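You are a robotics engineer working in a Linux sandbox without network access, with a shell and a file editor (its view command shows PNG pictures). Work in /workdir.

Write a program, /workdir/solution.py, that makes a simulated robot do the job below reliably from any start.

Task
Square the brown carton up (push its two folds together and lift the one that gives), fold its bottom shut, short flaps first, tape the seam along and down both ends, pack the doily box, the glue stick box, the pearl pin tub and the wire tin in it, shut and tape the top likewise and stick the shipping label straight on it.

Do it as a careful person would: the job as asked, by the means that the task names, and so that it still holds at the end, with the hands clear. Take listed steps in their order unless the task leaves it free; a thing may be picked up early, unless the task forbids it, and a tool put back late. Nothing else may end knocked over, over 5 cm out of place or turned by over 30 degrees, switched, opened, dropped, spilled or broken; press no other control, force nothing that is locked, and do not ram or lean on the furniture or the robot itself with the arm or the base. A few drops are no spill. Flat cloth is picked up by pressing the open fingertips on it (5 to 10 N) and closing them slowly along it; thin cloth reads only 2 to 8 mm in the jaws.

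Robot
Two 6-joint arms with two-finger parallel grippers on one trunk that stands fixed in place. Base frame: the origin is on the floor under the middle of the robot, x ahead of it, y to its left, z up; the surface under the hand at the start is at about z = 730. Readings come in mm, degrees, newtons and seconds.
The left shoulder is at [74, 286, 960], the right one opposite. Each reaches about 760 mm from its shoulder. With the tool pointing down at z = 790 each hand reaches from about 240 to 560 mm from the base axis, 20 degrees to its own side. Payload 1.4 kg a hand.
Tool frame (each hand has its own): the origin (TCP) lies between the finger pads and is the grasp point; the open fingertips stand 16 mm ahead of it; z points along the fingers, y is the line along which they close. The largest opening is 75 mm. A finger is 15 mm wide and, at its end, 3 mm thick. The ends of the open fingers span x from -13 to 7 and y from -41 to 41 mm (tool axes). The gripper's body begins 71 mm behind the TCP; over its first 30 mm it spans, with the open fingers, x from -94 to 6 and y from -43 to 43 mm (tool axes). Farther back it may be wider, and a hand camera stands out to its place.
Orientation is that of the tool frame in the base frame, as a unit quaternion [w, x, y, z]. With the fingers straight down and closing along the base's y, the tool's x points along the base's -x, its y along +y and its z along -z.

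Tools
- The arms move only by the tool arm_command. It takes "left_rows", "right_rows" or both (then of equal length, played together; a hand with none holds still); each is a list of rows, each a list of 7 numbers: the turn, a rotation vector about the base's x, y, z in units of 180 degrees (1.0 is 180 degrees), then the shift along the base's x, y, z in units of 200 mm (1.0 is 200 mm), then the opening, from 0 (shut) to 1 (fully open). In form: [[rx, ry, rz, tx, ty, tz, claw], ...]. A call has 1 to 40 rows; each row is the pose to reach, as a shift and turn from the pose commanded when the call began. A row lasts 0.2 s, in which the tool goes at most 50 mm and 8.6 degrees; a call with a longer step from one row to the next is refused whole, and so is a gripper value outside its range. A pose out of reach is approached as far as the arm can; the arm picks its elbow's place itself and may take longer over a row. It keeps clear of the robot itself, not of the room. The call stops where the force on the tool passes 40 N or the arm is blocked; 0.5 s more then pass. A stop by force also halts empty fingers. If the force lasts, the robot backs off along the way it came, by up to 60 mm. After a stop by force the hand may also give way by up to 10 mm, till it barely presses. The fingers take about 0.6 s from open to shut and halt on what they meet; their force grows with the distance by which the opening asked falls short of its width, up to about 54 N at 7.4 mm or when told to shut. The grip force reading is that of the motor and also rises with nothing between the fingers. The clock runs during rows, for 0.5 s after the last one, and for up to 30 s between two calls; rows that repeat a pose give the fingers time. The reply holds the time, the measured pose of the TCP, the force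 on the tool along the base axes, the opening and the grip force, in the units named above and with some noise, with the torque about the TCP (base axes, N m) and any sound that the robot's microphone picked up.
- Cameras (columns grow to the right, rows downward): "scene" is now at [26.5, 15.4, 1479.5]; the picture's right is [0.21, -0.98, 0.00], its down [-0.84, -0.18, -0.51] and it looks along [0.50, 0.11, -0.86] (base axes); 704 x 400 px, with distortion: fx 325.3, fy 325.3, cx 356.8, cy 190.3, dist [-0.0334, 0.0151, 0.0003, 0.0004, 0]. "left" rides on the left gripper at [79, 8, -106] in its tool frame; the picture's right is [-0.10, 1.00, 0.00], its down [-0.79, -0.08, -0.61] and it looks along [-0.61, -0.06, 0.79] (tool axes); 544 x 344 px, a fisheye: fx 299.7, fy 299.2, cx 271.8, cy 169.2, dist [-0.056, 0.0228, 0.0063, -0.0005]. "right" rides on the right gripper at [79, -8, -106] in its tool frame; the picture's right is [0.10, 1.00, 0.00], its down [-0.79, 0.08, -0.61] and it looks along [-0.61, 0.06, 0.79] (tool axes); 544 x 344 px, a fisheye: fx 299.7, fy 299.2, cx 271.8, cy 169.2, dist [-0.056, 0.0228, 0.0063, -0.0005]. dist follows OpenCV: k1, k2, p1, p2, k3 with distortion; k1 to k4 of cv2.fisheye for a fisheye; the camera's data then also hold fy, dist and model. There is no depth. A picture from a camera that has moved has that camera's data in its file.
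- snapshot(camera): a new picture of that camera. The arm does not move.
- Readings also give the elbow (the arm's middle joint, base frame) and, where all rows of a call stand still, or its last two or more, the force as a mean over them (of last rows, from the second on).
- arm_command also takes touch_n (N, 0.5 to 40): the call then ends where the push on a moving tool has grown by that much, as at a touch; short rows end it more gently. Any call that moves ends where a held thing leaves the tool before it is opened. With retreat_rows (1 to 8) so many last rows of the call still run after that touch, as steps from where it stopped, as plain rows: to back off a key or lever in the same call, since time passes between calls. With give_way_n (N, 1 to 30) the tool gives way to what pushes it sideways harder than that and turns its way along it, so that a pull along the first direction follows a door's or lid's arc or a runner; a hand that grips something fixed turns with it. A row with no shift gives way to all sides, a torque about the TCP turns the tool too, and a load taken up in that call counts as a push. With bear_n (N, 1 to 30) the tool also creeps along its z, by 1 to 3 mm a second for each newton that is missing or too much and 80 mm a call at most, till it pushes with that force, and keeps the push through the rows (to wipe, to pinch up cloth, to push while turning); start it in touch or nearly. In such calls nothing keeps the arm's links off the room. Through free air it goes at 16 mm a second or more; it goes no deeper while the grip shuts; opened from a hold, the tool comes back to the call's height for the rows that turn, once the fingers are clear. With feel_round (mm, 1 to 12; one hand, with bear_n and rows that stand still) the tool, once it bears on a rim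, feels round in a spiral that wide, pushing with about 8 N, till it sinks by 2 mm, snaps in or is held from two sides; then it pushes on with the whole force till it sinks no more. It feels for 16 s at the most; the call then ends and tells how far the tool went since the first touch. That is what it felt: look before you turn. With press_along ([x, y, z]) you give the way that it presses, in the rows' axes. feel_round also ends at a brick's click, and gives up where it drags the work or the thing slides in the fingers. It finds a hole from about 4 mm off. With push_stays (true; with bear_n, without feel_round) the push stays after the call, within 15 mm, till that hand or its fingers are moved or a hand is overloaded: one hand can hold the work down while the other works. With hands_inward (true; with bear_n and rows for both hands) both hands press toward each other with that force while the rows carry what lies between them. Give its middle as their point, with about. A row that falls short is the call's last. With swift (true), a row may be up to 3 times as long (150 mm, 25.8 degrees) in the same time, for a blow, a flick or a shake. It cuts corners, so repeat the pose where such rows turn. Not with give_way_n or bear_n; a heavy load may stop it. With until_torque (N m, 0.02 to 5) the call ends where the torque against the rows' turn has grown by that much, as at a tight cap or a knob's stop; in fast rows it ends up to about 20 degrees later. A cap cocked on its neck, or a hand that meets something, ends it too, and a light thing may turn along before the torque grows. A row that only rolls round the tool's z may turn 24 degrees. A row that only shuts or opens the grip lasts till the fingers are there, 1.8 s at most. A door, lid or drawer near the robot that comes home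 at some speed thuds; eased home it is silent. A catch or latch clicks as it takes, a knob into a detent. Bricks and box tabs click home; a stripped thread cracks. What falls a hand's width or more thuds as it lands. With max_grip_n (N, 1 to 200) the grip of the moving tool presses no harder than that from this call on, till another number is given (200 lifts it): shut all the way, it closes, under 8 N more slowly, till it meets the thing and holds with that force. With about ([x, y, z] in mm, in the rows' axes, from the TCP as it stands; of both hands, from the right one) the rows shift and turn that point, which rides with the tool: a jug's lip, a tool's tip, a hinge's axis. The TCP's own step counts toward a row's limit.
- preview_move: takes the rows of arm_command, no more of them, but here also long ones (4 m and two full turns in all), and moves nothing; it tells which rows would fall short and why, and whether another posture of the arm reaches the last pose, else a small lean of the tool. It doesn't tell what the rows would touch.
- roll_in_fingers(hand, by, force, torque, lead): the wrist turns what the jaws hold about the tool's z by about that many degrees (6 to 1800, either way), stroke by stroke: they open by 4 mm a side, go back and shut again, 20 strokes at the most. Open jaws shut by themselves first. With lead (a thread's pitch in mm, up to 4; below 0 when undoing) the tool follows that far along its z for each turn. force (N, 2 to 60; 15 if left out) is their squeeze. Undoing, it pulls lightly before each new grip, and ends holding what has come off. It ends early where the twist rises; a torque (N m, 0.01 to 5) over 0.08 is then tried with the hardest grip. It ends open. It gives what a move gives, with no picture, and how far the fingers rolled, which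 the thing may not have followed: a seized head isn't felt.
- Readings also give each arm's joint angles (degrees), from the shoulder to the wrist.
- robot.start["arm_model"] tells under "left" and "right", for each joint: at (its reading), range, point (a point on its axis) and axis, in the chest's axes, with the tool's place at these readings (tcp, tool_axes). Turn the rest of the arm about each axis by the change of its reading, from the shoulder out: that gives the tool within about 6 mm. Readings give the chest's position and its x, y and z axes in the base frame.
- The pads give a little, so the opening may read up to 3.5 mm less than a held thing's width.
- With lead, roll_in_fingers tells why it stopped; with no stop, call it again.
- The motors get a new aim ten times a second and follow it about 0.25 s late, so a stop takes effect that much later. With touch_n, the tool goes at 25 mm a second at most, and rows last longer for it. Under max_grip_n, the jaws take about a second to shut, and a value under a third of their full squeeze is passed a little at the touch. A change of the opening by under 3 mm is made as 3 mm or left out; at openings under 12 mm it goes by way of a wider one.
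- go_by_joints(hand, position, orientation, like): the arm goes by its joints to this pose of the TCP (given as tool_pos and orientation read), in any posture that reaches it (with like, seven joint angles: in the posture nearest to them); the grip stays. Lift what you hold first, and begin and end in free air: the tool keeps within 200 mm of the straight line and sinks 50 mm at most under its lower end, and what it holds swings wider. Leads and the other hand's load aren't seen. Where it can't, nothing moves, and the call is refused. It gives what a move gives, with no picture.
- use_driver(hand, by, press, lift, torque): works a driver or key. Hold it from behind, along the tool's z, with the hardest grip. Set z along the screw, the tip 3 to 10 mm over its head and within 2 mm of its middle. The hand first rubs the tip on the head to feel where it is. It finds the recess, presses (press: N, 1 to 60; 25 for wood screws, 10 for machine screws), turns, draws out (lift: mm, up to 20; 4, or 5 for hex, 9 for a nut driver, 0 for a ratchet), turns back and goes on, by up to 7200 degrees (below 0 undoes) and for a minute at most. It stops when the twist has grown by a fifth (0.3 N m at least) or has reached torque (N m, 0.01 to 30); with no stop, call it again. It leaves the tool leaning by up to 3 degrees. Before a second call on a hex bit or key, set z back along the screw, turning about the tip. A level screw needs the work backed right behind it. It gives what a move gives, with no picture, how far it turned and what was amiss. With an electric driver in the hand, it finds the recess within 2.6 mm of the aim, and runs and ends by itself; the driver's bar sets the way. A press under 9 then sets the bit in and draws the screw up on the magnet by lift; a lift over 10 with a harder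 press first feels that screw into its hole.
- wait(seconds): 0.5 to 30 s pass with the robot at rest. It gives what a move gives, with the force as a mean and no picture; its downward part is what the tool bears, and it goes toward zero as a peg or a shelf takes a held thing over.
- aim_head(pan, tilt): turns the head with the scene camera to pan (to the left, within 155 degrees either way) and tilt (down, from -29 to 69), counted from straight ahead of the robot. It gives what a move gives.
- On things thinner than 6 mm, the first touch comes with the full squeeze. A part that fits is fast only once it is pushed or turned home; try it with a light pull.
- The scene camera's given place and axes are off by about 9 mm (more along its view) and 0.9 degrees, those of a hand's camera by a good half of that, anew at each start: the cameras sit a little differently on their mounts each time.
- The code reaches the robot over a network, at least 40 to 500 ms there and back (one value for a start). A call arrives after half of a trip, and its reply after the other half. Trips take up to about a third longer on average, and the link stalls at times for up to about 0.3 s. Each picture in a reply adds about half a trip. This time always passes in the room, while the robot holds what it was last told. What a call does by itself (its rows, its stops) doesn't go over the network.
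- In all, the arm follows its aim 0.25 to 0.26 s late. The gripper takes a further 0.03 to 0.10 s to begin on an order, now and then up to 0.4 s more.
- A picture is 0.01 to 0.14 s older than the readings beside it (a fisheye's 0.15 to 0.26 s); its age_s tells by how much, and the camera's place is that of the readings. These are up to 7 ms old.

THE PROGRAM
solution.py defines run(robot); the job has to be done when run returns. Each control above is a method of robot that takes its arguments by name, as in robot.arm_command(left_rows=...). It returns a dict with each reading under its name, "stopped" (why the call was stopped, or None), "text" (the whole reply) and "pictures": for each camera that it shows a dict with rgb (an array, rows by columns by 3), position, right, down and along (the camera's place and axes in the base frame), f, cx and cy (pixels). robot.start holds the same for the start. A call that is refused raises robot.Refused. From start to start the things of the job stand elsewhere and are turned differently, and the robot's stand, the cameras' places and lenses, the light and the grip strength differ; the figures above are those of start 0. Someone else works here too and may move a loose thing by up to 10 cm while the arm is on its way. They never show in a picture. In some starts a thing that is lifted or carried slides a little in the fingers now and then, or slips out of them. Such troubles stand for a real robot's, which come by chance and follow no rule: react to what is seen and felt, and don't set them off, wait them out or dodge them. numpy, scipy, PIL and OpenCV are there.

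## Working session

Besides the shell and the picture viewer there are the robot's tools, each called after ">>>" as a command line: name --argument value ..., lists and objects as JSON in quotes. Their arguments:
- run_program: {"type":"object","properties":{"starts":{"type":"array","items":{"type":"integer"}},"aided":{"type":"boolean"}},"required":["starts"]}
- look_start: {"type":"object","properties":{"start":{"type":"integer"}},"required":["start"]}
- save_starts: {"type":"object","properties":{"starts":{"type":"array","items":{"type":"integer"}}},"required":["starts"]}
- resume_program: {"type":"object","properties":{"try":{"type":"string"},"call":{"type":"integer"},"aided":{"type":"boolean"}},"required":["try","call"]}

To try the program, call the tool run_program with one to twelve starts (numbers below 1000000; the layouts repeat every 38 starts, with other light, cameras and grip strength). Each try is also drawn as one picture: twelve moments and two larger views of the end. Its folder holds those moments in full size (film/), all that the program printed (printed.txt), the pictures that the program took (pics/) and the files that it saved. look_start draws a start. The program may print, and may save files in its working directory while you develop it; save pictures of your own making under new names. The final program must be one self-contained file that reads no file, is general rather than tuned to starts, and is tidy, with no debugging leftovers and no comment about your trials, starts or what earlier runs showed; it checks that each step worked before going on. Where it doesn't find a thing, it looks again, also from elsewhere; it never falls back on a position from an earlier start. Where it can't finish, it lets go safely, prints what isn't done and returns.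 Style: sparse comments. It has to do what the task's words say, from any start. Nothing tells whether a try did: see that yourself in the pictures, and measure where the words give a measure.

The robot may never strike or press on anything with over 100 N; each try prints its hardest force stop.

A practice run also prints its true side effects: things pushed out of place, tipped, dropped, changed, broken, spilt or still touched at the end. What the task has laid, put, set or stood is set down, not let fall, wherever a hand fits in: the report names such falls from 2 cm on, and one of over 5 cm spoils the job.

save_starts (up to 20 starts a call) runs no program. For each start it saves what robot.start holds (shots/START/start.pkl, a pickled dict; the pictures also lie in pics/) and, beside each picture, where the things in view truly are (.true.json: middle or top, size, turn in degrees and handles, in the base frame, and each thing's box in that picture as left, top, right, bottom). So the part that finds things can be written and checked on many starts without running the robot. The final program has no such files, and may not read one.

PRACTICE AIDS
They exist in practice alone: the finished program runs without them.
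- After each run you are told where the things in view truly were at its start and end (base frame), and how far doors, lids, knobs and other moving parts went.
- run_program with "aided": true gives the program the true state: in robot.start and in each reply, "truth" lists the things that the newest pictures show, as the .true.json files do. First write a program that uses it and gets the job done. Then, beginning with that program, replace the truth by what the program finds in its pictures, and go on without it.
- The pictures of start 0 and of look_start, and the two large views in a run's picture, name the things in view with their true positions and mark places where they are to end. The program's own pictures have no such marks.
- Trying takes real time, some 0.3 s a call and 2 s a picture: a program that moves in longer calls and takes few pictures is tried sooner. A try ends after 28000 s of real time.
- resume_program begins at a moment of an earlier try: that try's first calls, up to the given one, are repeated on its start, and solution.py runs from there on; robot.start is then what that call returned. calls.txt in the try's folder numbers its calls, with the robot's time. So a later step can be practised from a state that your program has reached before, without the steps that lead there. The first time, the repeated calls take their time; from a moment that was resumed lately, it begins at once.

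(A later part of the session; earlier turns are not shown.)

```bash
cd /workdir/dev; sed -n 39,48p ../runs/158_start7028/log.txt | cut -c1-200; sed -n 227,298p ../runs/158_start7028/log.txt | cut -c1-200
```

```text
@65 locate flat carton worth 0.96 [319.2  12.7 -79. ] err [15.2  3.7] 0.0 0.1s
@65 solve 0.70 [-18.9   1.9  -0.1  -0.7   1.2  -8.   -1.   -0.1  -0.8   1.4   1.7 -10.1  -0.2   0.2   0.1  -0.4  -0.8   1.1   0.1  -0.    0.1  -1.6  -0.3   0.1   6.9  -2.1   0.2  21.9   0.3  -1.1  -0.
   0.   -0.3  -0.5  -2.1  -1.8   1.2  -4.5   1.8   1.2  -0.   -0.1  -0.4] 7.1s
@66 locate flat carton worth 0.96 [304.9  12.1 -79. ] err [0.9 3.1] 0.0 0.1s
@66 locate tape gun worth 0.88 [ 436.7 -408.3   21.6] err [0.7 6.7] 0.6 0.5s
@66 locate shipping label worth 0.96 [474.6 349.5 -88.9] err [-4.4  6.5] 1.1 0.3s
@66 locate doily box worth 0.97 [440.1 196.5 -78.2] err [-2.9  5.5] -0.2 0.1s
@66 locate glue stick box worth 0.93 [ 351.3  411.7 -162.1] err [-5.7  6.7] 1.9 0.1s
@66 locate pearl pin tub worth 0.91 [ 539.9 -198.9    0. ] err [-0.1  6.1] 0.0 0.0s
@66 locate wire tin worth 0.87 [ 615.2 -261.3    0. ] err [3.2 5.7] 0.0 0.0s
== 5 taping the bottom call 219 t339 | c[340, -73, 846] y-43 t90 bbf=6 fbf=3 lbf=68 lw=88 rbf=88
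@220 carton [393.6 -15. ] -43.2 skew 86.5 [90.  31.  78.5 89.5] agree 0.58 err [2.9 7.3] -0.2 -1.5 | c[340, -73, 846] y-43 t90 bbf=6 fbf=3 lbf=68 lw=88 rbf=88 0.1s
@220 carton [394. -15.] -43.5 skew 86.8 [90. 31. 79. 89.] agree 0.58 err [3.2 7.3] -0.5 -1.2 | c[340, -73, 846] y-43 t90 bbf=6 fbf=3 lbf=68 lw=88 rbf=88 0.2s
@220 carton [ 532.8 -435.5] -46.9 skew 84.4 [90.8 90.  79.5 88. ] agree 0.00 err [ 142.1 -413.3] -3.9 -3.6 | c[340, -73, 846] y-43 t90 bbf=6 fbf=3 lbf=68 lw=88 rbf=88 0.2s
@221 locate tape gun worth 0.85 [ 473.7 -411.    63. ] err [1.7 7. ] 0.0 0.4s
@222 carton [393.7 -15.1] -43.4 skew 86.9 [90.  31.  79.  88.8] agree 0.58 err [3.  7.1] -0.4 -1.1 | c[340, -73, 846] y-43 t90 bbf=6 fbf=3 lbf=68 lw=88 rbf=88 0.1s
@222 carton [393.7 -15. ] -43.4 skew 86.8 [90. 31. 79. 89.] agree 0.58 err [3.  7.3] -0.4 -1.2 | c[340, -73, 846] y-43 t90 bbf=6 fbf=3 lbf=68 lw=88 rbf=88 0.2s
@222 carton [ 523.4 -430.8] -47.1 skew 84.7 [90.2 90.  81.2 89.5] agree 0.00 err [ 132.7 -408.6] -4.1 -3.3 | c[340, -73, 846] y-43 t90 bbf=6 fbf=3 lbf=68 lw=88 rbf=88 0.3s
  #223 go:322<carry:328  L [ 293.    64.9 1047.6] F[ 1.7 -1.1  0.6] o0.0 R [ 486.3 -123.8 1026.5] F[-4.5 -0.9 -1.5] o0.0   
@224 expect [ 0.2 -0.4 -0.1] c[340, -73, 846] y-43 t90 bbf=6 fbf=3 lbf=68 lw=88 rbf=88
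  #225 go:322<carry:330  L [295.9  60.7 877.9] F[-0.2  1.   1.6] o0.0 R [ 481.  -117.9  857.6] F[ 1.3 -0.9  0.4] o0.0   
  #226 go:322<carry:331  L [311.6  47.5 879.2] F[-9.1  8.4  0.8] o0.0 R [ 465.6 -104.2  855.5] F[ 5.9 -7.3  0.1] o0.0   
  #227 go:322<carry:332  L [322.7   7.4 880.3] F[-7.6  9.   0.1] o0.0 R [ 473.7 -144.6  855.5] F[ 5.3 -6.6 -0.5] o0.0   
  #228 go:322<carry:333  L [306.9  21.3 878. ] F[ 2.1 -1.7 -0.3] o0.0 R [ 490.1 -161.5  856.1] F[-4.   0.6  1. ] o0.0   
  #229 go:322<carry:334  L [ 304.6   23.3 1047.4] F[-0.6  0.6 -1.8] o0.0 R [ 494.9 -166.4 1024.9] F[-3.9  1.4 -1. ] o0.0   
  #230 standing:78<tape_seam:191  L [ 282.8  418.3 1012.9] F[1.5 1.3 1.2] o0.0 R [ 265.6 -441.4  995.6] F[1.4 0.5 1.4] o0.0   
@233 carton [404.8 -57.8] -43.3 skew 87.2 [90.  90.  81.  88.8] agree 0.54 err [3.1 6.3] 0.7 -0.8 | c[350, -114, 846] y-44 t90 bbf=6 fbf=3 lbf=68 lw=88 rbf=88 0.2s
@233 carton [405.6 -57.2] -44.7 skew 87.3 [90.  33.5 81.  88.8] agree 0.61 err [4.  6.9] -0.7 -0.7 | c[350, -114, 846] y-44 t90 bbf=6 fbf=3 lbf=68 lw=88 rbf=88 0.2s
@233 carton [ 529.9 -433.3] -46.8 skew 84.3 [91.8 90.  82.8 91.5] agree 0.00 err [ 128.3 -369.1] -2.8 -3.7 | c[350, -114, 846] y-44 t90 bbf=6 fbf=3 lbf=68 lw=88 rbf=88 0.2s
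  #234 take_gun:81<tape_seam:192  R [ 461.5 -462.3  812.9] F[-2.9  1.6  0.5] o69.8   
  #235 view:36<confirm:131 {'seconds': 0.5} L [ 282.6  418.4 1012.5] F[-0.3  1.2  0.3] o0.0 R [ 461.4 -462.1  812.7] F[-1.   1.   0.5] o69.8   
!! #236 Upset the tape gun has moved confirm:140<take_gun:82
@236 confirm tape gun the tape gun has moved err [1.7 7. ] 0.0
  #237 withdraw:26<attempt:18 {'seconds': 1.5} L [ 282.6  418.4 1012.5] F[-0.4  0.3  0.1] o0.0 R [ 461.4 -462.1  812.6] F[ 0.4 -0.2 -0.1] o69.8   
  #238 withdraw:37<attempt:18 {'max_grip_n': 200} L [ 282.5  418.3 1012.5] F[0.1 0.  0.7] o11.9 R [ 461.1 -461.9  812. ] F[ 0.8 -1.2 -0.3] o74.9   
  #239 withdraw:38<attempt:18  L [ 282.5  418.3 1012.5] F[ 1.   0.1 -0.5] o11.9 R [ 457.8 -468.6  864.9] F[1.7 0.6 0.2] o74.9   
  #240 withdraw:40<attempt:18  R [ 267.  -441.9  995.9] F[0.6 0.  1. ] o74.9   
@242 carton [405.3 -57.7] -43.2 skew 87.9 [90. 90. 82. 88.] agree 0.53 err [3.7 6.4] 0.8 -0.1 | c[350, -114, 846] y-44 t90 bbf=6 fbf=3 lbf=68 lw=88 rbf=88 0.1s
@242 carton [405.3 -57.7] -43.7 skew 87.9 [90. 90. 82. 88.] agree 0.53 err [3.7 6.4] 0.3 -0.1 | c[350, -114, 846] y-44 t90 bbf=6 fbf=3 lbf=68 lw=88 rbf=88 0.2s
@242 carton [ 530.4 -435.4] -47.2 skew 84.3 [90. 90. 74. 83.] agree 0.00 err [ 128.8 -371.2] -3.2 -3.7 | c[350, -114, 846] y-44 t90 bbf=6 fbf=3 lbf=68 lw=88 rbf=88 0.1s
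@243 locate tape gun worth 0.85 [ 473.7 -411.    63. ] err [1.7 7. ] 0.0 0.5s
@244 carton [405.6 -57.3] -44.6 skew 87.3 [90.  33.5 81.  88.8] agree 0.61 err [4.  6.9] -0.6 -0.7 | c[350, -114, 846] y-44 t90 bbf=6 fbf=3 lbf=68 lw=88 rbf=88 0.2s
  #245 take_gun:81<tape_seam:192  R [ 461.5 -462.   813.4] F[-0.5 -0.1  0.1] o70.9   
  #246 view:36<confirm:131 {'seconds': 0.5} L [ 282.5  418.3 1012.4] F[ 0.4  0.1 -0.1] o11.9 R [ 461.4 -461.9  813.4] F[0.1 0.2 0.9] o70.9   
@247 confirm tape gun  err [1.7 7. ] 0.0
  #248 take_gun:84<tape_seam:192 {'touch_n': 15} R [ 461.6 -461.4  757.6] F[-0.6  0.9  1.4] o56.2   
  #249 take_gun:88<tape_seam:192 {'max_grip_n': 200} R [ 462.1 -461.3  757.7] F[ 1.2 -2.   2.5] o22.0   
  #250 take_gun:95<tape_seam:192  R [ 463.1 -460.1  828.4] F[ 1.8 -2.  -5.2] o22.0   
  #251 tape:186<tape_seam:193  R [ 463.7 -460.1  898.4] F[-2.4  1.4 -5.7] o22.0   
  #252 tape:187<tape_seam:193  L [ 345.1  -36.5 1061.5] F[-1.6  2.  -1.9] o56.2   
@253 expect [-1.7 -0.6 -0.2] c[350, -114, 846] y-44 t90 bbf=6 fbf=3 lbf=68 lw=88 rbf=88
  #254 tape:190<tape_seam:193  L [351.7 -29.3 986.3] F[ 0.4 -0.8 -0.3] o70.9   
  #255 tape:191<tape_seam:193  L [327.  -15.9 908. ] F[0.  1.8 2.8] o55.8   
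  #256 bear:60<tape:192 {'seconds': 0.5} L [327.2 -15.  907.1] F[-0.4  0.6  2.9] o55.8 R [ 463.7 -460.   899.4] F[ 1.  -1.  -3.8] o22.0   
  #257 bear:64<tape:192  L [326.1 -14.2 903.2] F[0.3 0.5 3.8] o55.8   
  #258 bear:60<tape:192 {'seconds': 0.5} L [326.  -14.1 903.2] F[ 0.7 -0.7  2.8] o55.8 R [ 463.7 -460.   899.4] F[ 0.3 -0.6 -3.7] o22.0   
  #259 bear:64<tape:192  L [325.4 -12.7 899.5] F[-0.3 -0.2  3.1] o55.8   
  #260 bear:60<tape:192 {'seconds': 0.5} L [325.4 -12.6 899.5] F[0.  0.  2.3] o55.8 R [ 463.7 -460.   899.4] F[ 1.3 -0.8 -3.7] o22.0   
  #261 bear:64<tape:192  L [324.9 -12.1 895.8] F[-0.8  0.7  2.3] o55.8   
  #262 bear:60<tape:192 {'seconds': 0.5} L [324.8 -12.  895.8] F[-0.5  0.   2.8] o55.8 R [ 463.6 -459.9  899.5] F[ 1.7 -1.5 -4.3] o22.0   
  #263 bear:64<tape:192  L [325.  -11.6 893. ] F[-0.3 -0.5  3. ] o55.8   
  #264 bear:60<tape:192 {'seconds': 0.5} L [325.  -11.6 893. ] F[-0.3 -0.5  2.6] o55.8 R [ 463.6 -459.9  899.5] F[-0.2 -2.1 -4.6] o22.0   
  #265 bear:64<tape:192  L [324.2 -10.2 888.9] F[-0.5 -0.9  1.9] o55.8   
  #266 bear:60<tape:192 {'seconds': 0.5} L [324.2 -10.2 888.9] F[ 0.3 -1.   2.8] o55.8 R [ 463.6 -459.9  899.5] F[ 0.8  0.1 -3.3] o22.0   
  #267 bear:64<tape:192  L [324.2 -11.  886.4] F[-0.5 -0.6  1.9] o55.8   
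  #268 tape:193<tape_seam:193  R [ 559.7 -215.7 1015.4] F[ 0.8 -0.8 -3.6] o22.0   
  #269 view:36<slid:103 {'seconds': 0.5} L [324.1 -10.8 886.1] F[-0.1  0.6  2.6] o55.8 R [ 560.  -215.6 1015. ] F[-0.6 -0.1 -3.8] o22.0   
  ~ slid 7.33024477212556
  #271 draw:183<tape:196  L [333.9 -21.  895.3] F[-0.3  0.2  0.4] o55.8 R [ 502.4 -168.8 1006.6] F[-2.9  0.6 -4.7] o22.0   
  #272 view:36<slid:103 {'seconds': 0.5} L [333.9 -21.  895.3] F[-1.4  0.5 -0.2] o55.8 R [ 502.3 -168.5 1006.8] F[ 0.2  0.2 -4.5] o22.0   
  ~ slid 6.33024477212556
  ~ wall [ 29.6 -22.9 -36.5] -0.207913579916052
  #274 draw:183<tape:201  L [322.7  -9.1 884.4] F[0.2 0.4 0. ] o55.8 R [ 489.9 -146.7 1096.4] F[ 0.  -1.  -4.2] o22.0   
  #275 draw:183<tape:203  L [322.7  -9.2 884.3] F[-0.3  1.2 -0.4] o55.8 R [ 446.5 -122.2 1063.2] F[ 0.5  0.6 -4.8] o22.0   
  ~ top [ 55.  -33.8 -15.5] [ 0.5  0.6 -4.8]
  #276 view:36<slid:103 {'seconds': 0.5} L [322.7  -9.1 884.3] F[-1.4  0.9 -0.2] o55.8 R [ 446.4 -122.3 1063.2] F[ 1.3 -0.3 -3.9] o22.0   
  ~ slid 6.33024477212556
  #278 draw:183<tape:203  L [322.7  -9.2 884.3] F[-0.1  0.6 -0.1] o55.8 R [ 435.6 -112.7 1062.2] F[-0.1 -1.  -4.8] o22.0   
  ~ top [ 42.  -35.8 -16.5] [-0.1 -1.  -4.8]
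  #279 view:36<slid:103 {'seconds': 0.5} L [322.7  -9.2 884.3] F[-0.7  0.3  0.2] o55.8 R [ 435.4 -112.8 1061.9] F[-0.2  0.2 -3.6] o22.0   
  ~ slid 7.33024477212556
!! #280 Upset the roller doesn't get onto the flaps tape:210<tape_seam:193
```

```bash
cd /workdir/dev; cat core.py
```

```text
import math
import re
from contextlib import suppress
from functools import partial
from itertools import product
import numpy as np
import cv2
from scipy.spatial.transform import Rotation as Rot

TABLE = 730.0
X, Y, Z = np.eye(3)
HANDS = ('left', 'right')
STIFFNESS = np.array([270.0, 310, 270, 15.5, 12.2, 9.3])  # N m per radian
FLEX = np.array([0, 0.12, 0.05, 0.5, 0.75, 1.0])  # degrees per N m that the motors don't read
LEAST_BEND = 12.0  # of the elbow
WORKPLACE = np.array([380.0, -50, TABLE])


TRACE = []  # dev


def trace(*a):  # dev
    TRACE and TRACE[0](*a)  # dev


class Upset(Exception):
    """A step went otherwise than planned and may be tried again."""


class Short(Upset):
    """An arm didn't reach a pose."""


class Stuck(Exception):
    """The job can't go on."""


def vec(*a):
    return np.array(a, float)


def unit(v):
    return np.asarray(v, float) / np.linalg.norm(v)


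def cross(a, b):
    return vec(a[1] * b[2] - a[2] * b[1], a[2] * b[0] - a[0] * b[2], a[0] * b[1] - a[1] * b[0])


def turn(axis, deg):
    return spin(unit(axis) * deg)


def rotvec(R):
    return Rot.from_matrix(R).as_rotvec()


def angle(R):
    return math.degrees(np.linalg.norm(rotvec(R)))


def spin(degrees):
    return cv2.Rodrigues(np.radians(degrees))[0]


def heading(deg):
    return vec(math.cos(math.radians(deg)), math.sin(math.radians(deg)), 0)


def bearing(v):
    return math.degrees(math.atan2(v[1], v[0]))


def wrap(deg, period=360.0):
    return (deg + period / 2) % period - period / 2


def frame(z, y):
    """Tool axes with the fingers along z, closing as nearly as possible along y."""
    z = unit(z)
    y = unit(y - z * np.dot(y, z))
    return np.column_stack([cross(y, z), y, z])


def down(yaw=0.0, pitch=0.0, roll=0.0):
    """Fingers down, swung forward by pitch and to the left by roll, the whole turned by yaw."""
    return turn(Z, yaw) @ turn(Y, -pitch) @ turn(X, roll) @ np.diag([-1.0, 1.0, -1.0])


HOME = {'left': (vec(280, 410, 1000), down(0, 15)), 'right': (vec(270, -440, 1000), down(0, 15))}


class Kinematics:
    """Closed-form joint angles of one arm, with the lengths taken from the robot's arm model."""

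    def __init__(self, model, chest):
        pt = np.array(model['point']) + chest
        ax = np.array(model['axis'])
        tool = np.array(model['tool_axes'])
        self.sign = np.sign(ax[0][2])
        self.base = vec(pt[0][0], pt[0][1], pt[1][2])
        self.lead = np.linalg.norm((pt[1] - self.base)[:2])
        self.upper = np.linalg.norm(pt[3] - pt[1])
        self.fore = np.linalg.norm(pt[4] - pt[3])
        wrist = pt[6] + ax[6] * np.dot(pt[5] - pt[6], ax[6])
        self.link = np.linalg.norm(wrist - pt[4])
        self.wrist = tool @ (wrist - np.array(model['tcp']) - chest)
        used = [0, 1, 3, 4, 5, 6]
        self.range = np.array(model['range'])[used]
        self.zero = np.zeros(6)
        self.zero = np.array(model['at'])[used] - self.solve(np.array(model['tcp']) + chest, tool.T)[0]
        self.stretched = self.zero[2] + LEAST_BEND
        self.range[2, 0] = self.stretched - 5
        self.error = np.zeros(12)  # joint offsets, then shift and turn of the arm's base
        self.load = 0.0, np.zeros(3)  # weight in the hand, and its place in the tool's frame

    def solve(self, p, R):
        """Joint angles and the places of shoulder, elbow, wrist pitch and wrist yaw; None if out of reach."""
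        w = p + R @ self.wrist
        e = unit((w - self.base) * [1, 1, 0])
        n = cross(Z, e)
        z = R[:, 2]
        d = unit(z - n * np.dot(z, n))
        j4 = w - self.link * d
        s = self.base + self.lead * e
        r, h = np.dot(j4 - s, e), j4[2] - s[2]
        span = math.hypot(r, h)
        if not abs(self.upper - self.fore) + 1 < span < self.upper + self.fore:
            return None, None
        up = math.atan2(h, r) + math.acos((self.upper ** 2 + span ** 2 - self.fore ** 2) / (2 * self.upper * span))
        elbow = s + self.upper * (math.cos(up) * e + math.sin(up) * Z)
        fore = math.atan2(j4[2] - elbow[2], np.dot(j4 - elbow, e))
        dip = math.atan2(d[2], np.dot(d, e))
        a5 = cross(d, n)
        q = np.degrees([self.sign * math.atan2(e[1], e[0]), -up, up - fore, fore - dip,
                        -self.sign * math.asin(np.dot(z, n)),
                        -self.sign * math.atan2(np.dot(a5, R[:, 1]), np.dot(a5, R[:, 0]))])
        return wrap(q + self.zero), np.array([s, elbow, j4, w])

    def forward(self, q):
        """Tool pose at these joint angles, with each joint's axis and a point on it."""
        q = q - self.zero
        e = heading(self.sign * q[0])
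        n = cross(Z, e)
        s = self.base + self.lead * e
        elbow = s + self.upper * turn(n, q[1]) @ e
        j4 = elbow + self.fore * turn(n, q[1] + q[2]) @ e
        d = turn(n, q[1] + q[2] + q[3]) @ e
        w = j4 + self.link * d
        a5 = cross(d, n)
        z = turn(a5, -self.sign * q[4]) @ d
        x = turn(z, self.sign * q[5]) @ a5
        R = np.column_stack([x, cross(z, x), z])
        axes = np.array([self.sign * Z, n, n, n, -self.sign * a5, self.sign * z])
        return w - R @ self.wrist, R, axes, np.array([self.base, s, elbow, j4, w, w])

    def levers(self, q, at):
        """Motion of a point on the tool for each joint's turn (mm per radian)."""
        _, _, axes, points = self.forward(q)
        return np.cross(axes, at - points)

    def torque(self, q, weight, at):
        p, R = self.forward(q)[:2]
        return self.levers(q, p + R @ at) @ Z * -weight / 1000

    def droop(self, q):
        return FLEX * (self.torque(q, 8.0, vec(-25, 0, -95)) + self.torque(q, *self.load))

    def true(self, p, R, error=None):
        """Where the tool is when the motors read this pose."""
        error = self.error if error is None else error
        q = self.solve(p, R)[0]
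        if q is not None:
            p, R = self.forward(q + self.droop(q) + error[:6])[:2]
        T = spin(error[9:])
        return WORKPLACE + T @ (p - WORKPLACE) + error[6:9], T @ R

    def read(self, p, R):
        """What the motors have to be told for the tool to come to this pose."""
        T = spin(self.error[9:]).T
        p, R = WORKPLACE + T @ (p - WORKPLACE - self.error[6:9]), T @ R
        q = self.solve(p, R)[0]
        if q is None:
            return p, R
        q = q - self.error[:6]
        return self.forward(q - self.droop(q) - np.degrees(self.torque(q, *self.load) / STIFFNESS))[:2]

    def within(self, p, R):
        """The place, drawn back if it lies a little beyond the stretched arm."""
        out = unit((p - self.base) * [1, 1, 0])
        for back in range(20):
            q = self.solve(*self.read(p - out * back, R))[0]
            if q is not None and q[2] > self.stretched:
                return p - out * back
        return p

    def command(self, p, R):
        """What to tell the motors for a pose; the tool is turned as far as the wrist's stops need it."""
        p, R = self.read(self.within(p, R), R)
        for _ in range(8):
            q = self.solve(p, R)[0]
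            if q is None:
                raise Short('out of reach')
            allowed = np.r_[q[:3], np.clip(q[3:], self.range[3:, 0] + 1.5, self.range[3:, 1] - 1.5)]
            if np.abs(allowed - q).max() < 0.5:
                break
            R = self.forward(allowed)[1]
        return p, R

    def between(self, a, b, t):
        """A pose on the way from a to b; a wide turn takes the way of the joints, which keeps it off their stops."""
        p, R = blend(a, b, t)
        if angle(b[1] @ a[1].T) > 90:
            first, last = self.solve(*a[:2])[0], self.solve(*b[:2])[0]
            if first is not None and last is not None:
                R = self.forward(first + (last - first) * t)[1]
        return p, R

    def pressing(self, p, R, force, at=None):
        """The pose to command so that the soft joints push with this force while the tool is at (p, R)."""
        q = self.solve(p, R)[0]
        if q is None:
            return p, R
        torque = self.levers(q, p if at is None else at) @ force / 1000
        return self.forward(q + np.degrees(torque / STIFFNESS) + FLEX * torque)[:2]

    def margin(self, p, R):
        """Degrees left to the nearest joint stop (negative: not reachable)."""
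        q = self.solve(*self.read(p, R))[0]
        if q is None:
            return -99.0
        return float(np.minimum(q - self.range[:, 0], self.range[:, 1] - q).min())


class Camera:
    """A picture with its lens and its pose (columns of R: right, down, along)."""

    def __init__(self, pic, name=None):
        self.name = name
        self.rgb = np.asarray(pic['rgb'])
        self.p = np.array(pic['position'], float)
        self.R = Rot.from_matrix(np.column_stack([pic['right'], pic['down'], pic['along']])).as_matrix()
        self.given = self.p, self.R
        self.K = np.array([[pic['f'], 0, pic['cx']], [0, pic.get('fy', pic['f']), pic['cy']], [0, 0, 1.0]])
        self.dist = np.array(pic.get('dist', np.zeros(5)), float)
        self.fisheye = pic.get('model') == 'fisheye'

    def project(self, pts):
        pts = np.asarray(pts, float)
        c = (pts.reshape(-1, 3) - self.p) @ self.R
        k = self.dist
        if self.fisheye:
            r = np.hypot(c[:, 0], c[:, 1]) + 1e-9
            t = np.minimum(np.arctan2(r, c[:, 2]), 1.5)
            xy = c[:, :2] * (t * np.polyval([k[3], k[2], k[1], k[0], 1], t * t) / r)[:, None]
        else:
            x, y = (c[:, :2] / np.maximum(c[:, 2:], 1.0)).T
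            s = x * x + y * y
            g = 1 + k[0] * s + k[1] * s * s + k[4] * s ** 3
            xy = np.column_stack([x * g + 2 * k[2] * x * y + k[3] * (s + 2 * x * x),
                                  y * g + k[2] * (s + 2 * y * y) + 2 * k[3] * x * y])
        return (xy * self.K.diagonal()[:2] + self.K[:2, 2]).reshape(pts.shape[:-1] + (2,))

    def rays(self, px):
        px = np.asarray(px, float)
        if self.fisheye:
            xy = (px.reshape(-1, 2) - self.K[:2, 2]) / self.K.diagonal()[:2]
            r = np.linalg.norm(xy, axis=1) + 1e-9
            t = r.copy()
            for _ in range(12):
                t = r / np.polyval([*self.dist[3::-1], 1], t * t)
            d = np.column_stack([xy * (np.sin(t) / r)[:, None], np.cos(t)])
        else:
            xy = cv2.undistortPoints(px.reshape(-1, 1, 2), self.K, self.dist).reshape(-1, 2)
            d = np.column_stack([xy, np.ones(len(xy))])
            d /= np.linalg.norm(d, axis=1)[:, None]
        return (d @ self.R.T).reshape(px.shape[:-1] + (3,))

    def on_plane(self, px, z):
        d = self.rays(px)
        return self.p + d * ((z - self.p[2]) / d[..., 2])[..., None]


def blend(a, b, t):
    return a[0] + (b[0] - a[0]) * t, Rot.from_rotvec(rotvec(b[1] @ a[1].T) * t).as_matrix() @ a[1]


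def nearest(path, p, R):
    """The pose on a path that is closest to the given one."""
    poses = [blend(a, b, t) for a, b in zip(path, path[1:]) for t in np.linspace(0, 1, 21)]
    return min(poses, key=lambda q: np.sum((q[0] - p) ** 2) + angle(q[1] @ R.T) ** 2)


class Rig:
    """Both arms, driven by absolute poses (p, R) with the opening in mm."""

    def __init__(self, robot):
        self.robot = robot
        self.state = robot.start
        chest = np.array(robot.start['chest position'])
        self.kin = {h: Kinematics(robot.start['arm_model'][h], chest) for h in HANDS}
        self.order = {h: self.reading(h) for h in HANDS}
        self.aim = {h: self.pose(h) for h in HANDS}
        self.jaws = {h: 75.0 if self.opening(h) > 70 else self.opening(h) for h in HANDS}
        self.lens_error = {name: np.zeros(6) for name in ('scene', *HANDS)}
        self.heard = ''
        self.mount = {}
        for h in HANDS:
            cam, (p, R) = Camera(robot.start['pictures'][h], h), self.reading(h)
            self.mount[h] = R.T @ (cam.p - p), R.T @ cam.R

    def reading(self, h):
        w, x, y, z = self.state[h + '_orientation']
        return np.array(self.state[h + '_tool_pos']), Rot.from_quat([x, y, z, w]).as_matrix()

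    def pose(self, h):
        return self.kin[h].true(*self.reading(h))

    def opening(self, h):
        return self.state[h + '_opening']

    def force(self, h):
        return np.array(self.state.get(h + '_mean force', self.state[h + '_ft_force']))

    def snap(self, name):
        if name in HANDS:
            self.wait(0.5)
        cam = Camera(self.robot.snapshot(camera=name)['pictures'][name], name)
        cam.p, cam.R = self.viewpoint(cam, self.lens_error[name])
        return cam

    def viewpoint(self, cam, lens_error, arm_error=None):
        """Where a picture was truly taken from."""
        p, R = cam.given
        if cam.name in HANDS:
            at, turned = self.mount[cam.name]
            p, R = self.kin[cam.name].true(p - R @ turned.T @ at, R @ turned.T, arm_error)
            p, R = p + R @ at, R @ turned
        return p + R @ lens_error[:3], R @ spin(lens_error[3:])

    def wait(self, seconds):
        self.state = self.robot.wait(seconds=seconds)

    def play(self, tracks, carrying=False, **options):
        """tracks: hand -> one (p, R, opening) a row. Returns whether it ended at a touch that was asked for."""
        count = len(next(iter(tracks.values())))
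        first = stops = 0
        while first < count:
            rows, orders = {}, {}
            for h, track in tracks.items():
                p0, R0 = last = self.order[h]
                orders[h] = []
                for p, R, jaws in track[first:first + 40]:
                    goal = self.kin[h].command(p, R)
                    size = max(np.linalg.norm(goal[0] - last[0]) / 49.5, angle(goal[1] @ last[1].T) / 8.5)
                    last = blend(last, goal, 1 / size) if size > 1 else goal
                    orders[h].append((*last, jaws))
                rows[h + '_rows'] = [[*map(float, rotvec(R @ R0.T) / math.pi), *map(float, (p - p0) / 200),
                                      float(np.clip(jaws / 75, 0, 1))] for p, R, jaws in orders[h]]
            lead = {h: self.order[h][0] - self.reading(h)[0] for h in tracks}
            self.state = self.robot.arm_command(**rows, **options)
            self.heard += str(self.state.get('heard', ''))
            short = [text for key, text in self.state.items() if 'out of reach' in key]
            why = self.state['stopped'] or ' '.join(short)
            touched = 'as much as was asked' in why
            row = re.search(r'row (\d+)', why)
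            played = min(int(row[1]), 40) if row else 40
            for h, track in tracks.items():
                done = [(*self.aim[h], self.jaws[h])] + track[first:first + played]
                told = [self.order[h]] + orders[h][:played]
                self.aim[h], self.jaws[h], self.order[h] = done[-1][:2], done[-1][2], told[-1][:2]
                if self.state['stopped']:
                    self.aim[h], self.order[h] = nearest(done[-4:], *self.pose(h)), nearest(told[-4:], *self.reading(h))
                    aside = self.reading(h)[0] - self.order[h][0]
                    gave_way = np.clip(aside - np.clip(aside, -7, 7), -10, 10)
                    self.aim[h], self.order[h] = ((p + gave_way, R) for p, R in (self.aim[h], self.order[h]))
                elif short:
                    self.aim[h], self.order[h] = (nearest(way[-2:], p + lead[h], R)
                                                  for way, (p, R) in ((done, self.pose(h)), (told, self.reading(h))))
            for h in HANDS:
                if 'now the measured one' in why and (h in tracks or h + ' hand' in why):
                    self.aim[h], self.order[h] = self.pose(h), self.reading(h)
            if touched:
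                return True
            miss = re.search(r'short by ([\d.]+) mm', why)
            if not why:
                first += 40
            elif stops < 6 and (float(miss[1]) < 10 if miss else 'held thing left' in why and not carrying):
                rest = {h: track[min(first + played, count) - (not miss):] for h, track in tracks.items()}
                if not all(rest.values()):
                    break
                onward = self.rows_to({h: track[:1] for h, track in rest.items()}, 20.0, 6.0)
                tracks = {h: onward[h] + rest[h][1:] for h in rest}
                first, count, stops = 0, len(next(iter(tracks.values()))), stops + 1
            else:
                raise (Short if short else Upset)(why)
        return False

    def rows_to(self, paths, step, spin):
        tracks = {h: [] for h in paths}
        last = {h: (*self.aim[h], self.jaws[h]) for h in paths}
        for points in zip(*paths.values()):
            goal = {h: (np.array(w[0], float), w[1], w[2] if len(w) > 2 else last[h][2]) for h, w in zip(paths, points)}
            n = 1
            for h in paths:
                halfway = self.kin[h].between(last[h], goal[h], 0.5)[1]
                turned = angle(halfway @ last[h][1].T) + angle(goal[h][1] @ halfway.T)
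                n = max(n, math.ceil(max(np.linalg.norm(goal[h][0] - last[h][0]) / step, turned / spin) - 1e-6))
            for h in paths:
                tracks[h] += [(*self.kin[h].between(last[h], goal[h], k / n), last[h][2] + (goal[h][2] - last[h][2]) * k / n)
                              for k in range(1, n + 1)]
            last = goal
        return tracks

    def follow(self, paths, step=30.0, spin=7.0, **options):
        """paths: hand -> waypoints (p, R[, opening]); the hands pass their waypoints together."""
        return self.play(self.rows_to(paths, step, spin), **options)

    def move(self, h, p=None, R=None, jaws=None, **options):
        goal = (self.aim[h][0] if p is None else p, self.aim[h][1] if R is None else R,
                self.jaws[h] if jaws is None else jaws)
        return self.follow({h: [goal]}, **options)

    def feel(self, h, path, force, near, step=5.0):
        """Follows a path till the tool touches. Friction can feign a touch, so one not near the end has to repeat itself."""
        for _ in range(4):
            was = self.pose(h)[0]
            touched = self.follow({h: path}, step=step, touch_n=force)
            at = self.pose(h)[0]
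            if not touched or at[2] - path[-1][0][2] < near or np.linalg.norm(at - was) < 2.5:
                break
            path = path[-1:]
        return touched

    def eased(self, h, p, R, margin=14):
        """The pose, with the fingers swung away from the shoulder as far as the joints need it."""
        kin = self.kin[h]
        out = unit((p - kin.base) * [1, 1, 0])
        for back in range(0, 200, 15):
            at = p - out * back
            best = max((turn(cross(out, Z), deg) @ R for deg in range(0, 46, 5)), key=lambda R: min(kin.margin(at, R), margin))
            if kin.margin(at, best) > 2:
                return at, best
        return p, R

    def rise(self, h, height, aside=(0, 0, 0), **options):
        """Straight up at first, then eased."""
        p, R = self.aim[h]
        return self.follow({h: [(p + Z * min(height, 30), R), self.eased(h, p + Z * height + aside, R)]}, **options)

    def home(self, *hands):
        """Brings the hands out of the way, and pins their commanded poses there, which stops have left uncertain."""
        away = [h for h in hands or HANDS if np.linalg.norm(self.aim[h][0] - HOME[h][0]) > 5]
        if away:
            self.follow({h: [self.eased(h, p + Z * max(0, 1000 - p[2]), R), HOME[h]] for h in away for p, R in [self.aim[h]]},
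                        step=45, spin=8)
        for h in away:
            p, R = self.order[h]
            with suppress(self.robot.Refused):
                self.state = self.robot.go_by_joints(hand=h, position=p.tolist(), like=self.state[h + '_joint angles'],
                                                     orientation=np.roll(Rot.from_matrix(R).as_quat(), 1).tolist())

    def shift(self, h, by, **options):
        return self.move(h, self.aim[h][0] + by, **options)

    def lag(self, h):
        """What to add to a goal so that the joints' friction leaves the tool on it."""
        return np.clip(self.aim[h][0] - self.pose(h)[0], -10, 10) * 0.7

    def settle(self, h, p, **options):
        """Makes up for what the joints' friction has left of the way to p."""
        miss = np.clip(p - self.pose(h)[0], -9, 9)
        if np.abs(miss).max() > 2:
            self.shift(h, miss * 0.9, **options)

    def grip(self, h, jaws, force=200):
        return self.play({h: [(*self.aim[h], jaws)] * 2}, max_grip_n=force)
```

```bash
cd /workdir/dev; sed -n 112,180p ../runs/158_start7028/log.txt | cut -c1-220
```

```text
== 2 standing the carton up call 124 t178 | c[379, 27, 732] y-88 t0 lw=80
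@125 carton [378.   31.5] -87.4 skew 81.1 [] agree 0.89 err [-1.   4.5] 0.6 0.7 | c[379, 27, 732] y-88 t0 lw=80 0.0s
  #126 stand_up:202<stand:141  L [204.6  47.8 927.9] F[-0.8 -0.8  1.7] o74.9   
@127 expect [ 0.8  0.  -0.4] c[379, 27, 732] y-88 t0 lw=80
  #128 stand_up:204<stand:141  L [269.4  22.  900.1] F[-0.5  1.2  0.2] o74.9   
  #129 stand_up:205<stand:141 {'max_grip_n': 30} L [364.3  20.2 983.8] F[-1.7  0.5  1.6] o10.4   
  #130 stand_up:206<stand:141 {'max_grip_n': 30} L [364.3  20.2 983.1] F[ 0.7 -1.4  0.4] o2.9   
  #131 stand_up:207<stand:141  L [442.9 -20.1 994.7] F[-1.8  2.3 -1.4] o2.9   
  #132 touch_down:53<stand_up:209 {'touch_n': 6} L [444.9 -21.5 954. ] F[-1.3  2.1 -1.4] o2.9  stopped in row 13 (left hand): touch [line] 
  #133 stand_up:210<stand:141 {'max_grip_n': 200} L [443.  -21.4 951.6] F[ 1.4 -0.7  0.1] o49.7   
  #134 stand_up:211<stand:141  L [ 423.7    0.4 1006.5] F[ 0.6  0.7 -1. ] o49.7   
  #135 stand:142<attempt:15  L [ 282.3  419.4 1011.9] F[-1.  -0.8 -0.6] o49.7   
@137 carton [414.4 -53.1] -44.3 skew 76.3 [0.  2.5 0.5 2. ] agree 0.91 err [2.7 4.6] 0.7 -0.9 | c[351, -96, 846] y-45 t90 lw=77 0.2s
== 3 folding the bottom shut call 137 t203 | c[351, -96, 846] y-45 t90 lw=77
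@138 carton [414.4 -53. ] -44.1 skew 76.2 [0.2 2.5 0.  2.2] agree 0.91 err [2.7 4.8] 0.9 -1.0 | c[351, -96, 846] y-45 t90 lw=77 0.1s
  #139 crease_right:249<shut:272  L [ 333.1  -10.9 1012.9] F[-0.7  0.  -0.1] o70.6 R [ 528.5 -181.6 1009.4] F[-1.2 -0.2  0.5] o70.2   
@140 expect [-0.4  0.   0.8] c[351, -96, 846] y-45 t90 lw=77
  #141 arrive:69<crease_right:251  L [331.9  -9.1 942.7] F[ 0.5 -0.4  0.9] o70.6 R [ 528.6 -181.1  941.9] F[2.8 0.5 0.9] o70.2   
  #142 crease_right:252<shut:272 {'max_grip_n': 200} L [332.2  -8.4 942. ] F[-0.5 -0.1 -0.3] o2.5   
  #143 fold:231<crease_right:257  L [330.5  -5.1 940.7] F[-2.1  2.1  0.5] o2.5 R [ 489.4 -146.6  941.2] F[ 7.  -1.5  4.7] o69.8   
  ~ fold right False 28 -1 [-1.6  3.5  0.5] [ 7.  -1.5  4.7]
  #144 fold:231<crease_right:257  L [329.2  -5.5 940.8] F[-1.7  2.   0.1] o2.5 R [ 481.3 -138.2  931.4] F[5.1 0.1 5.3] o70.2   
  ~ fold right False 45 -2 [-2.9  3.2  0.6] [5.1 0.1 5.3]
  #145 fold:231<crease_right:257  L [328.5  -5.9 940.1] F[-1.   0.5  1. ] o2.5 R [ 473.9 -132.4  880. ] F[1.5 1.7 3.8] o70.2   
  ~ fold right False 110 0 [-3.6  2.8  0. ] [1.5 1.7 3.8]
  #146 crease_right:258<shut:272 {'max_grip_n': 200} R [ 478.9 -131.9  862.1] F[-1.9 -0.7  2. ] o18.0   
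  #147 crease_right:259<shut:272 {'seconds': 1.5} L [329.8  -7.5 940.9] F[-0.1  0.5 -0.3] o2.5 R [ 478.9 -131.8  861.9] F[-2.7 -0.2  3.2] o18.0   
  #148 crease_right:260<shut:272  R [ 486.6 -142.4  988.9] F[-2.7 -1.  -0.4] o69.8   
  #149 arrive:69<crease_right:261  R [ 405.3 -159.5  934.4] F[1.  0.1 0.9] o69.8   
  #150 crease_right:262<shut:272 {'max_grip_n': 200} R [ 405.9 -160.   933.6] F[0.  0.6 0.2] o2.5   
  #151 crease_right:263<shut:272 {'max_grip_n': 200} L [332.   -9.8 941.1] F[ 1.2 -0.2  0.5] o39.6   
  #152 crease_right:264<shut:272  L [332.   -9.9 996.2] F[-1.5  2.3 -0.9] o39.6   
  #153 arrive:69<shut:279  L [344.2  57.4 964.5] F[0.3 0.7 1. ] o62.3   
  #154 fold:231<shut:280  L [373.2  27.7 955. ] F[-4.3  6.   0.9] o62.3 R [ 403.8 -159.3  933.4] F[ 1.3 -4.2 -0.3] o2.5   
  ~ fold left False 28 5 [-1.9  0.9 -0.2] [-4.3  6.   0.9]
  #155 fold:231<shut:280  L [384.7  14.6 943.8] F[-4.1  5.2  1.3] o62.3 R [ 405.1 -159.7  933.4] F[ 4.2 -2.1  3.4] o2.5   
  ~ fold left False 45 11 [-0.6  0.4 -0.2] [-4.1  5.2  1.3]
  #156 fold:231<shut:280  L [398.1   0.1 906.5] F[-2.1  2.5  6.1] o62.3 R [ 405.6 -161.8  933.7] F[2.  0.4 0.3] o2.5   
  ~ fold left False 92 27 [-0.1 -1.7  0.1] [-2.1  2.5  6.1]
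  #157 shut:281<shut_flaps:147 {'max_grip_n': 200} R [ 405.5 -161.4  933.6] F[ 0.2 -0.6 -0.4] o39.6   
  #158 shut:282<shut_flaps:147  R [ 407.  -159.6  990.6] F[3.1 1.9 2.1] o39.6   
  #159 shut:291<shut_flaps:147  R [ 317.5 -181.6  981. ] F[ 2.2 -0.9  1. ] o74.5   
  #160 arrive:69<shut:292  R [ 268.9 -119.   914.2] F[-0.5 -0.9  1.5] o74.5   
  #161 fold:231<shut:293  L [397.2 -12.7 906.5] F[2.2 4.6 6.3] o62.6 R [311.  -81.1 913.5] F[-4.6 -5.3  2.2] o74.5   
  ~ fold right True 28 -11 [ -1.3 -12.1  -0.5] [-4.6 -5.3  2.2]
  #162 fold:231<shut:293  L [398.8 -11.3 906.3] F[3.3 3.2 5.7] o62.6 R [303.6 -86.2 895.9] F[-6.5 -6.4  2.5] o74.2   
  ~ fold right True 45 -1 [  0.2 -10.8  -0.7] [-6.5 -6.4  2.5]
  #163 fold:231<shut:293  L [423.4   7.8 905. ] F[ 1.2  8.7 -3.3] o63.4 R [317.5 -67.6 858.4] F[-7.4 -8.9 11.7] o74.9   
  ~ fold right True 90 33 [24.4  8.  -3.5] [-7.4 -8.9 11.7]
  #164 shut:295<shut_flaps:147  R [315.7 -70.4 853. ] F[-5.8 -7.3 15.2] o74.9   
  ~ far 25.0
  #165 shut:304<shut_flaps:147  L [451.2  69.3 975.4] F[ 1.1 -0.4  1. ] o0.0   
  #166 fold:231<shut:307  L [407.9  21.2 972.3] F[3.9 5.2 4. ] o0.0 R [299.5 -91.5 830.2] F[-2.2 -4.2  2.3] o74.2   
  ~ fold left True 28 -6 [ 1.5 -0.7  0.2] [3.9 5.2 4. ]
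  #167 fold:231<shut:307  L [407.8  20.7 963.4] F[3.7 6.7 7.1] o0.0 R [299.1 -91.4 829.8] F[-3.1 -4.9  5. ] o74.2   
  ~ fold left True 45 0 [ 1.1 -0.6 -0.2] [3.7 6.7 7.1]
  #168 fold:231<shut:307  L [403.6  20.9 928. ] F[5.9 6.7 9.1] o0.0 R [288.4 -98.7 823.1] F[-5.5 -5.   3.6] o74.2   
  ~ fold left True 90 32 [-9.2 -7.6 -7.3] [5.9 6.7 9.1]
  #169 shut:308<shut_flaps:147 {'seconds': 2} L [403.4  20.9 927.8] F[4.9 7.1 9.4] o0.0 R [288.4 -98.6 823.1] F[-4.9 -6.5  4.1] o74.2   
  #170 shut:310<shut_flaps:147  L [ 434.4   49.4 1047.2] F[-1.3 -0.3 -1.6] o0.0 R [ 285.9 -103.   983.7] F[ 0.2  0.2 -1.1] o74.5   
  #171 shut_flaps:148<attempt:15  L [ 283.9  418.5 1012.2] F[0.3 0.6 1. ] o0.0 R [ 264.9 -442.1  994.7] F[ 0.1  1.9 -1.3] o74.5   
@174 carton [393.8 -15.1] -43.3 skew 86.6 [90.  31.  78.8 89.5] agree 0.58 err [3.  7.2] -0.3 -1.4 | c[340, -73, 846] y-43 t90 bbf=6 fbf=3 lbf=68 lw=88 rbf=88 0.2s
@174 carton [393.9 -14.9] -43.4 skew 86.6 [90.  31.  78.8 89.5] agree 0.58 err [3.2 7.4] -0.4 -1.4 | c[340, -73, 846] y-43 t90 bbf=6 fbf=3 lbf=68 lw=88 rbf=88 0.2s
@174 carton [ 484.4 -998.7] -79.1 skew 89.9 [90. 90. 50. 50.] agree 0.00 err [  93.6 -976.5] -36.1 1.9 | c[340, -73, 846] y-43 t90 bbf=6 fbf=3 lbf=68 lw=88 rbf=88 0.2s
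== 4 getting the tape gun ready call 174 t269 | c[340, -73, 846] y-43 t90 bbf=6 fbf=3 lbf=68 lw=88 rbf=88
@175 locate tape gun worth 0.88 [ 436.7 -408.3   21.6] err [0.7 6.7] 0.6 0.5s
@175 parking ((array([ 473. , -417.2,  730. ]), 64), (array([-60., -17.,   1.]), array([[-0.8,  0. ,  0.6],
       [ 0. ,  1. ,  0. ],
       [-0.6,  0. , -0.8]]))) 1.3s
```

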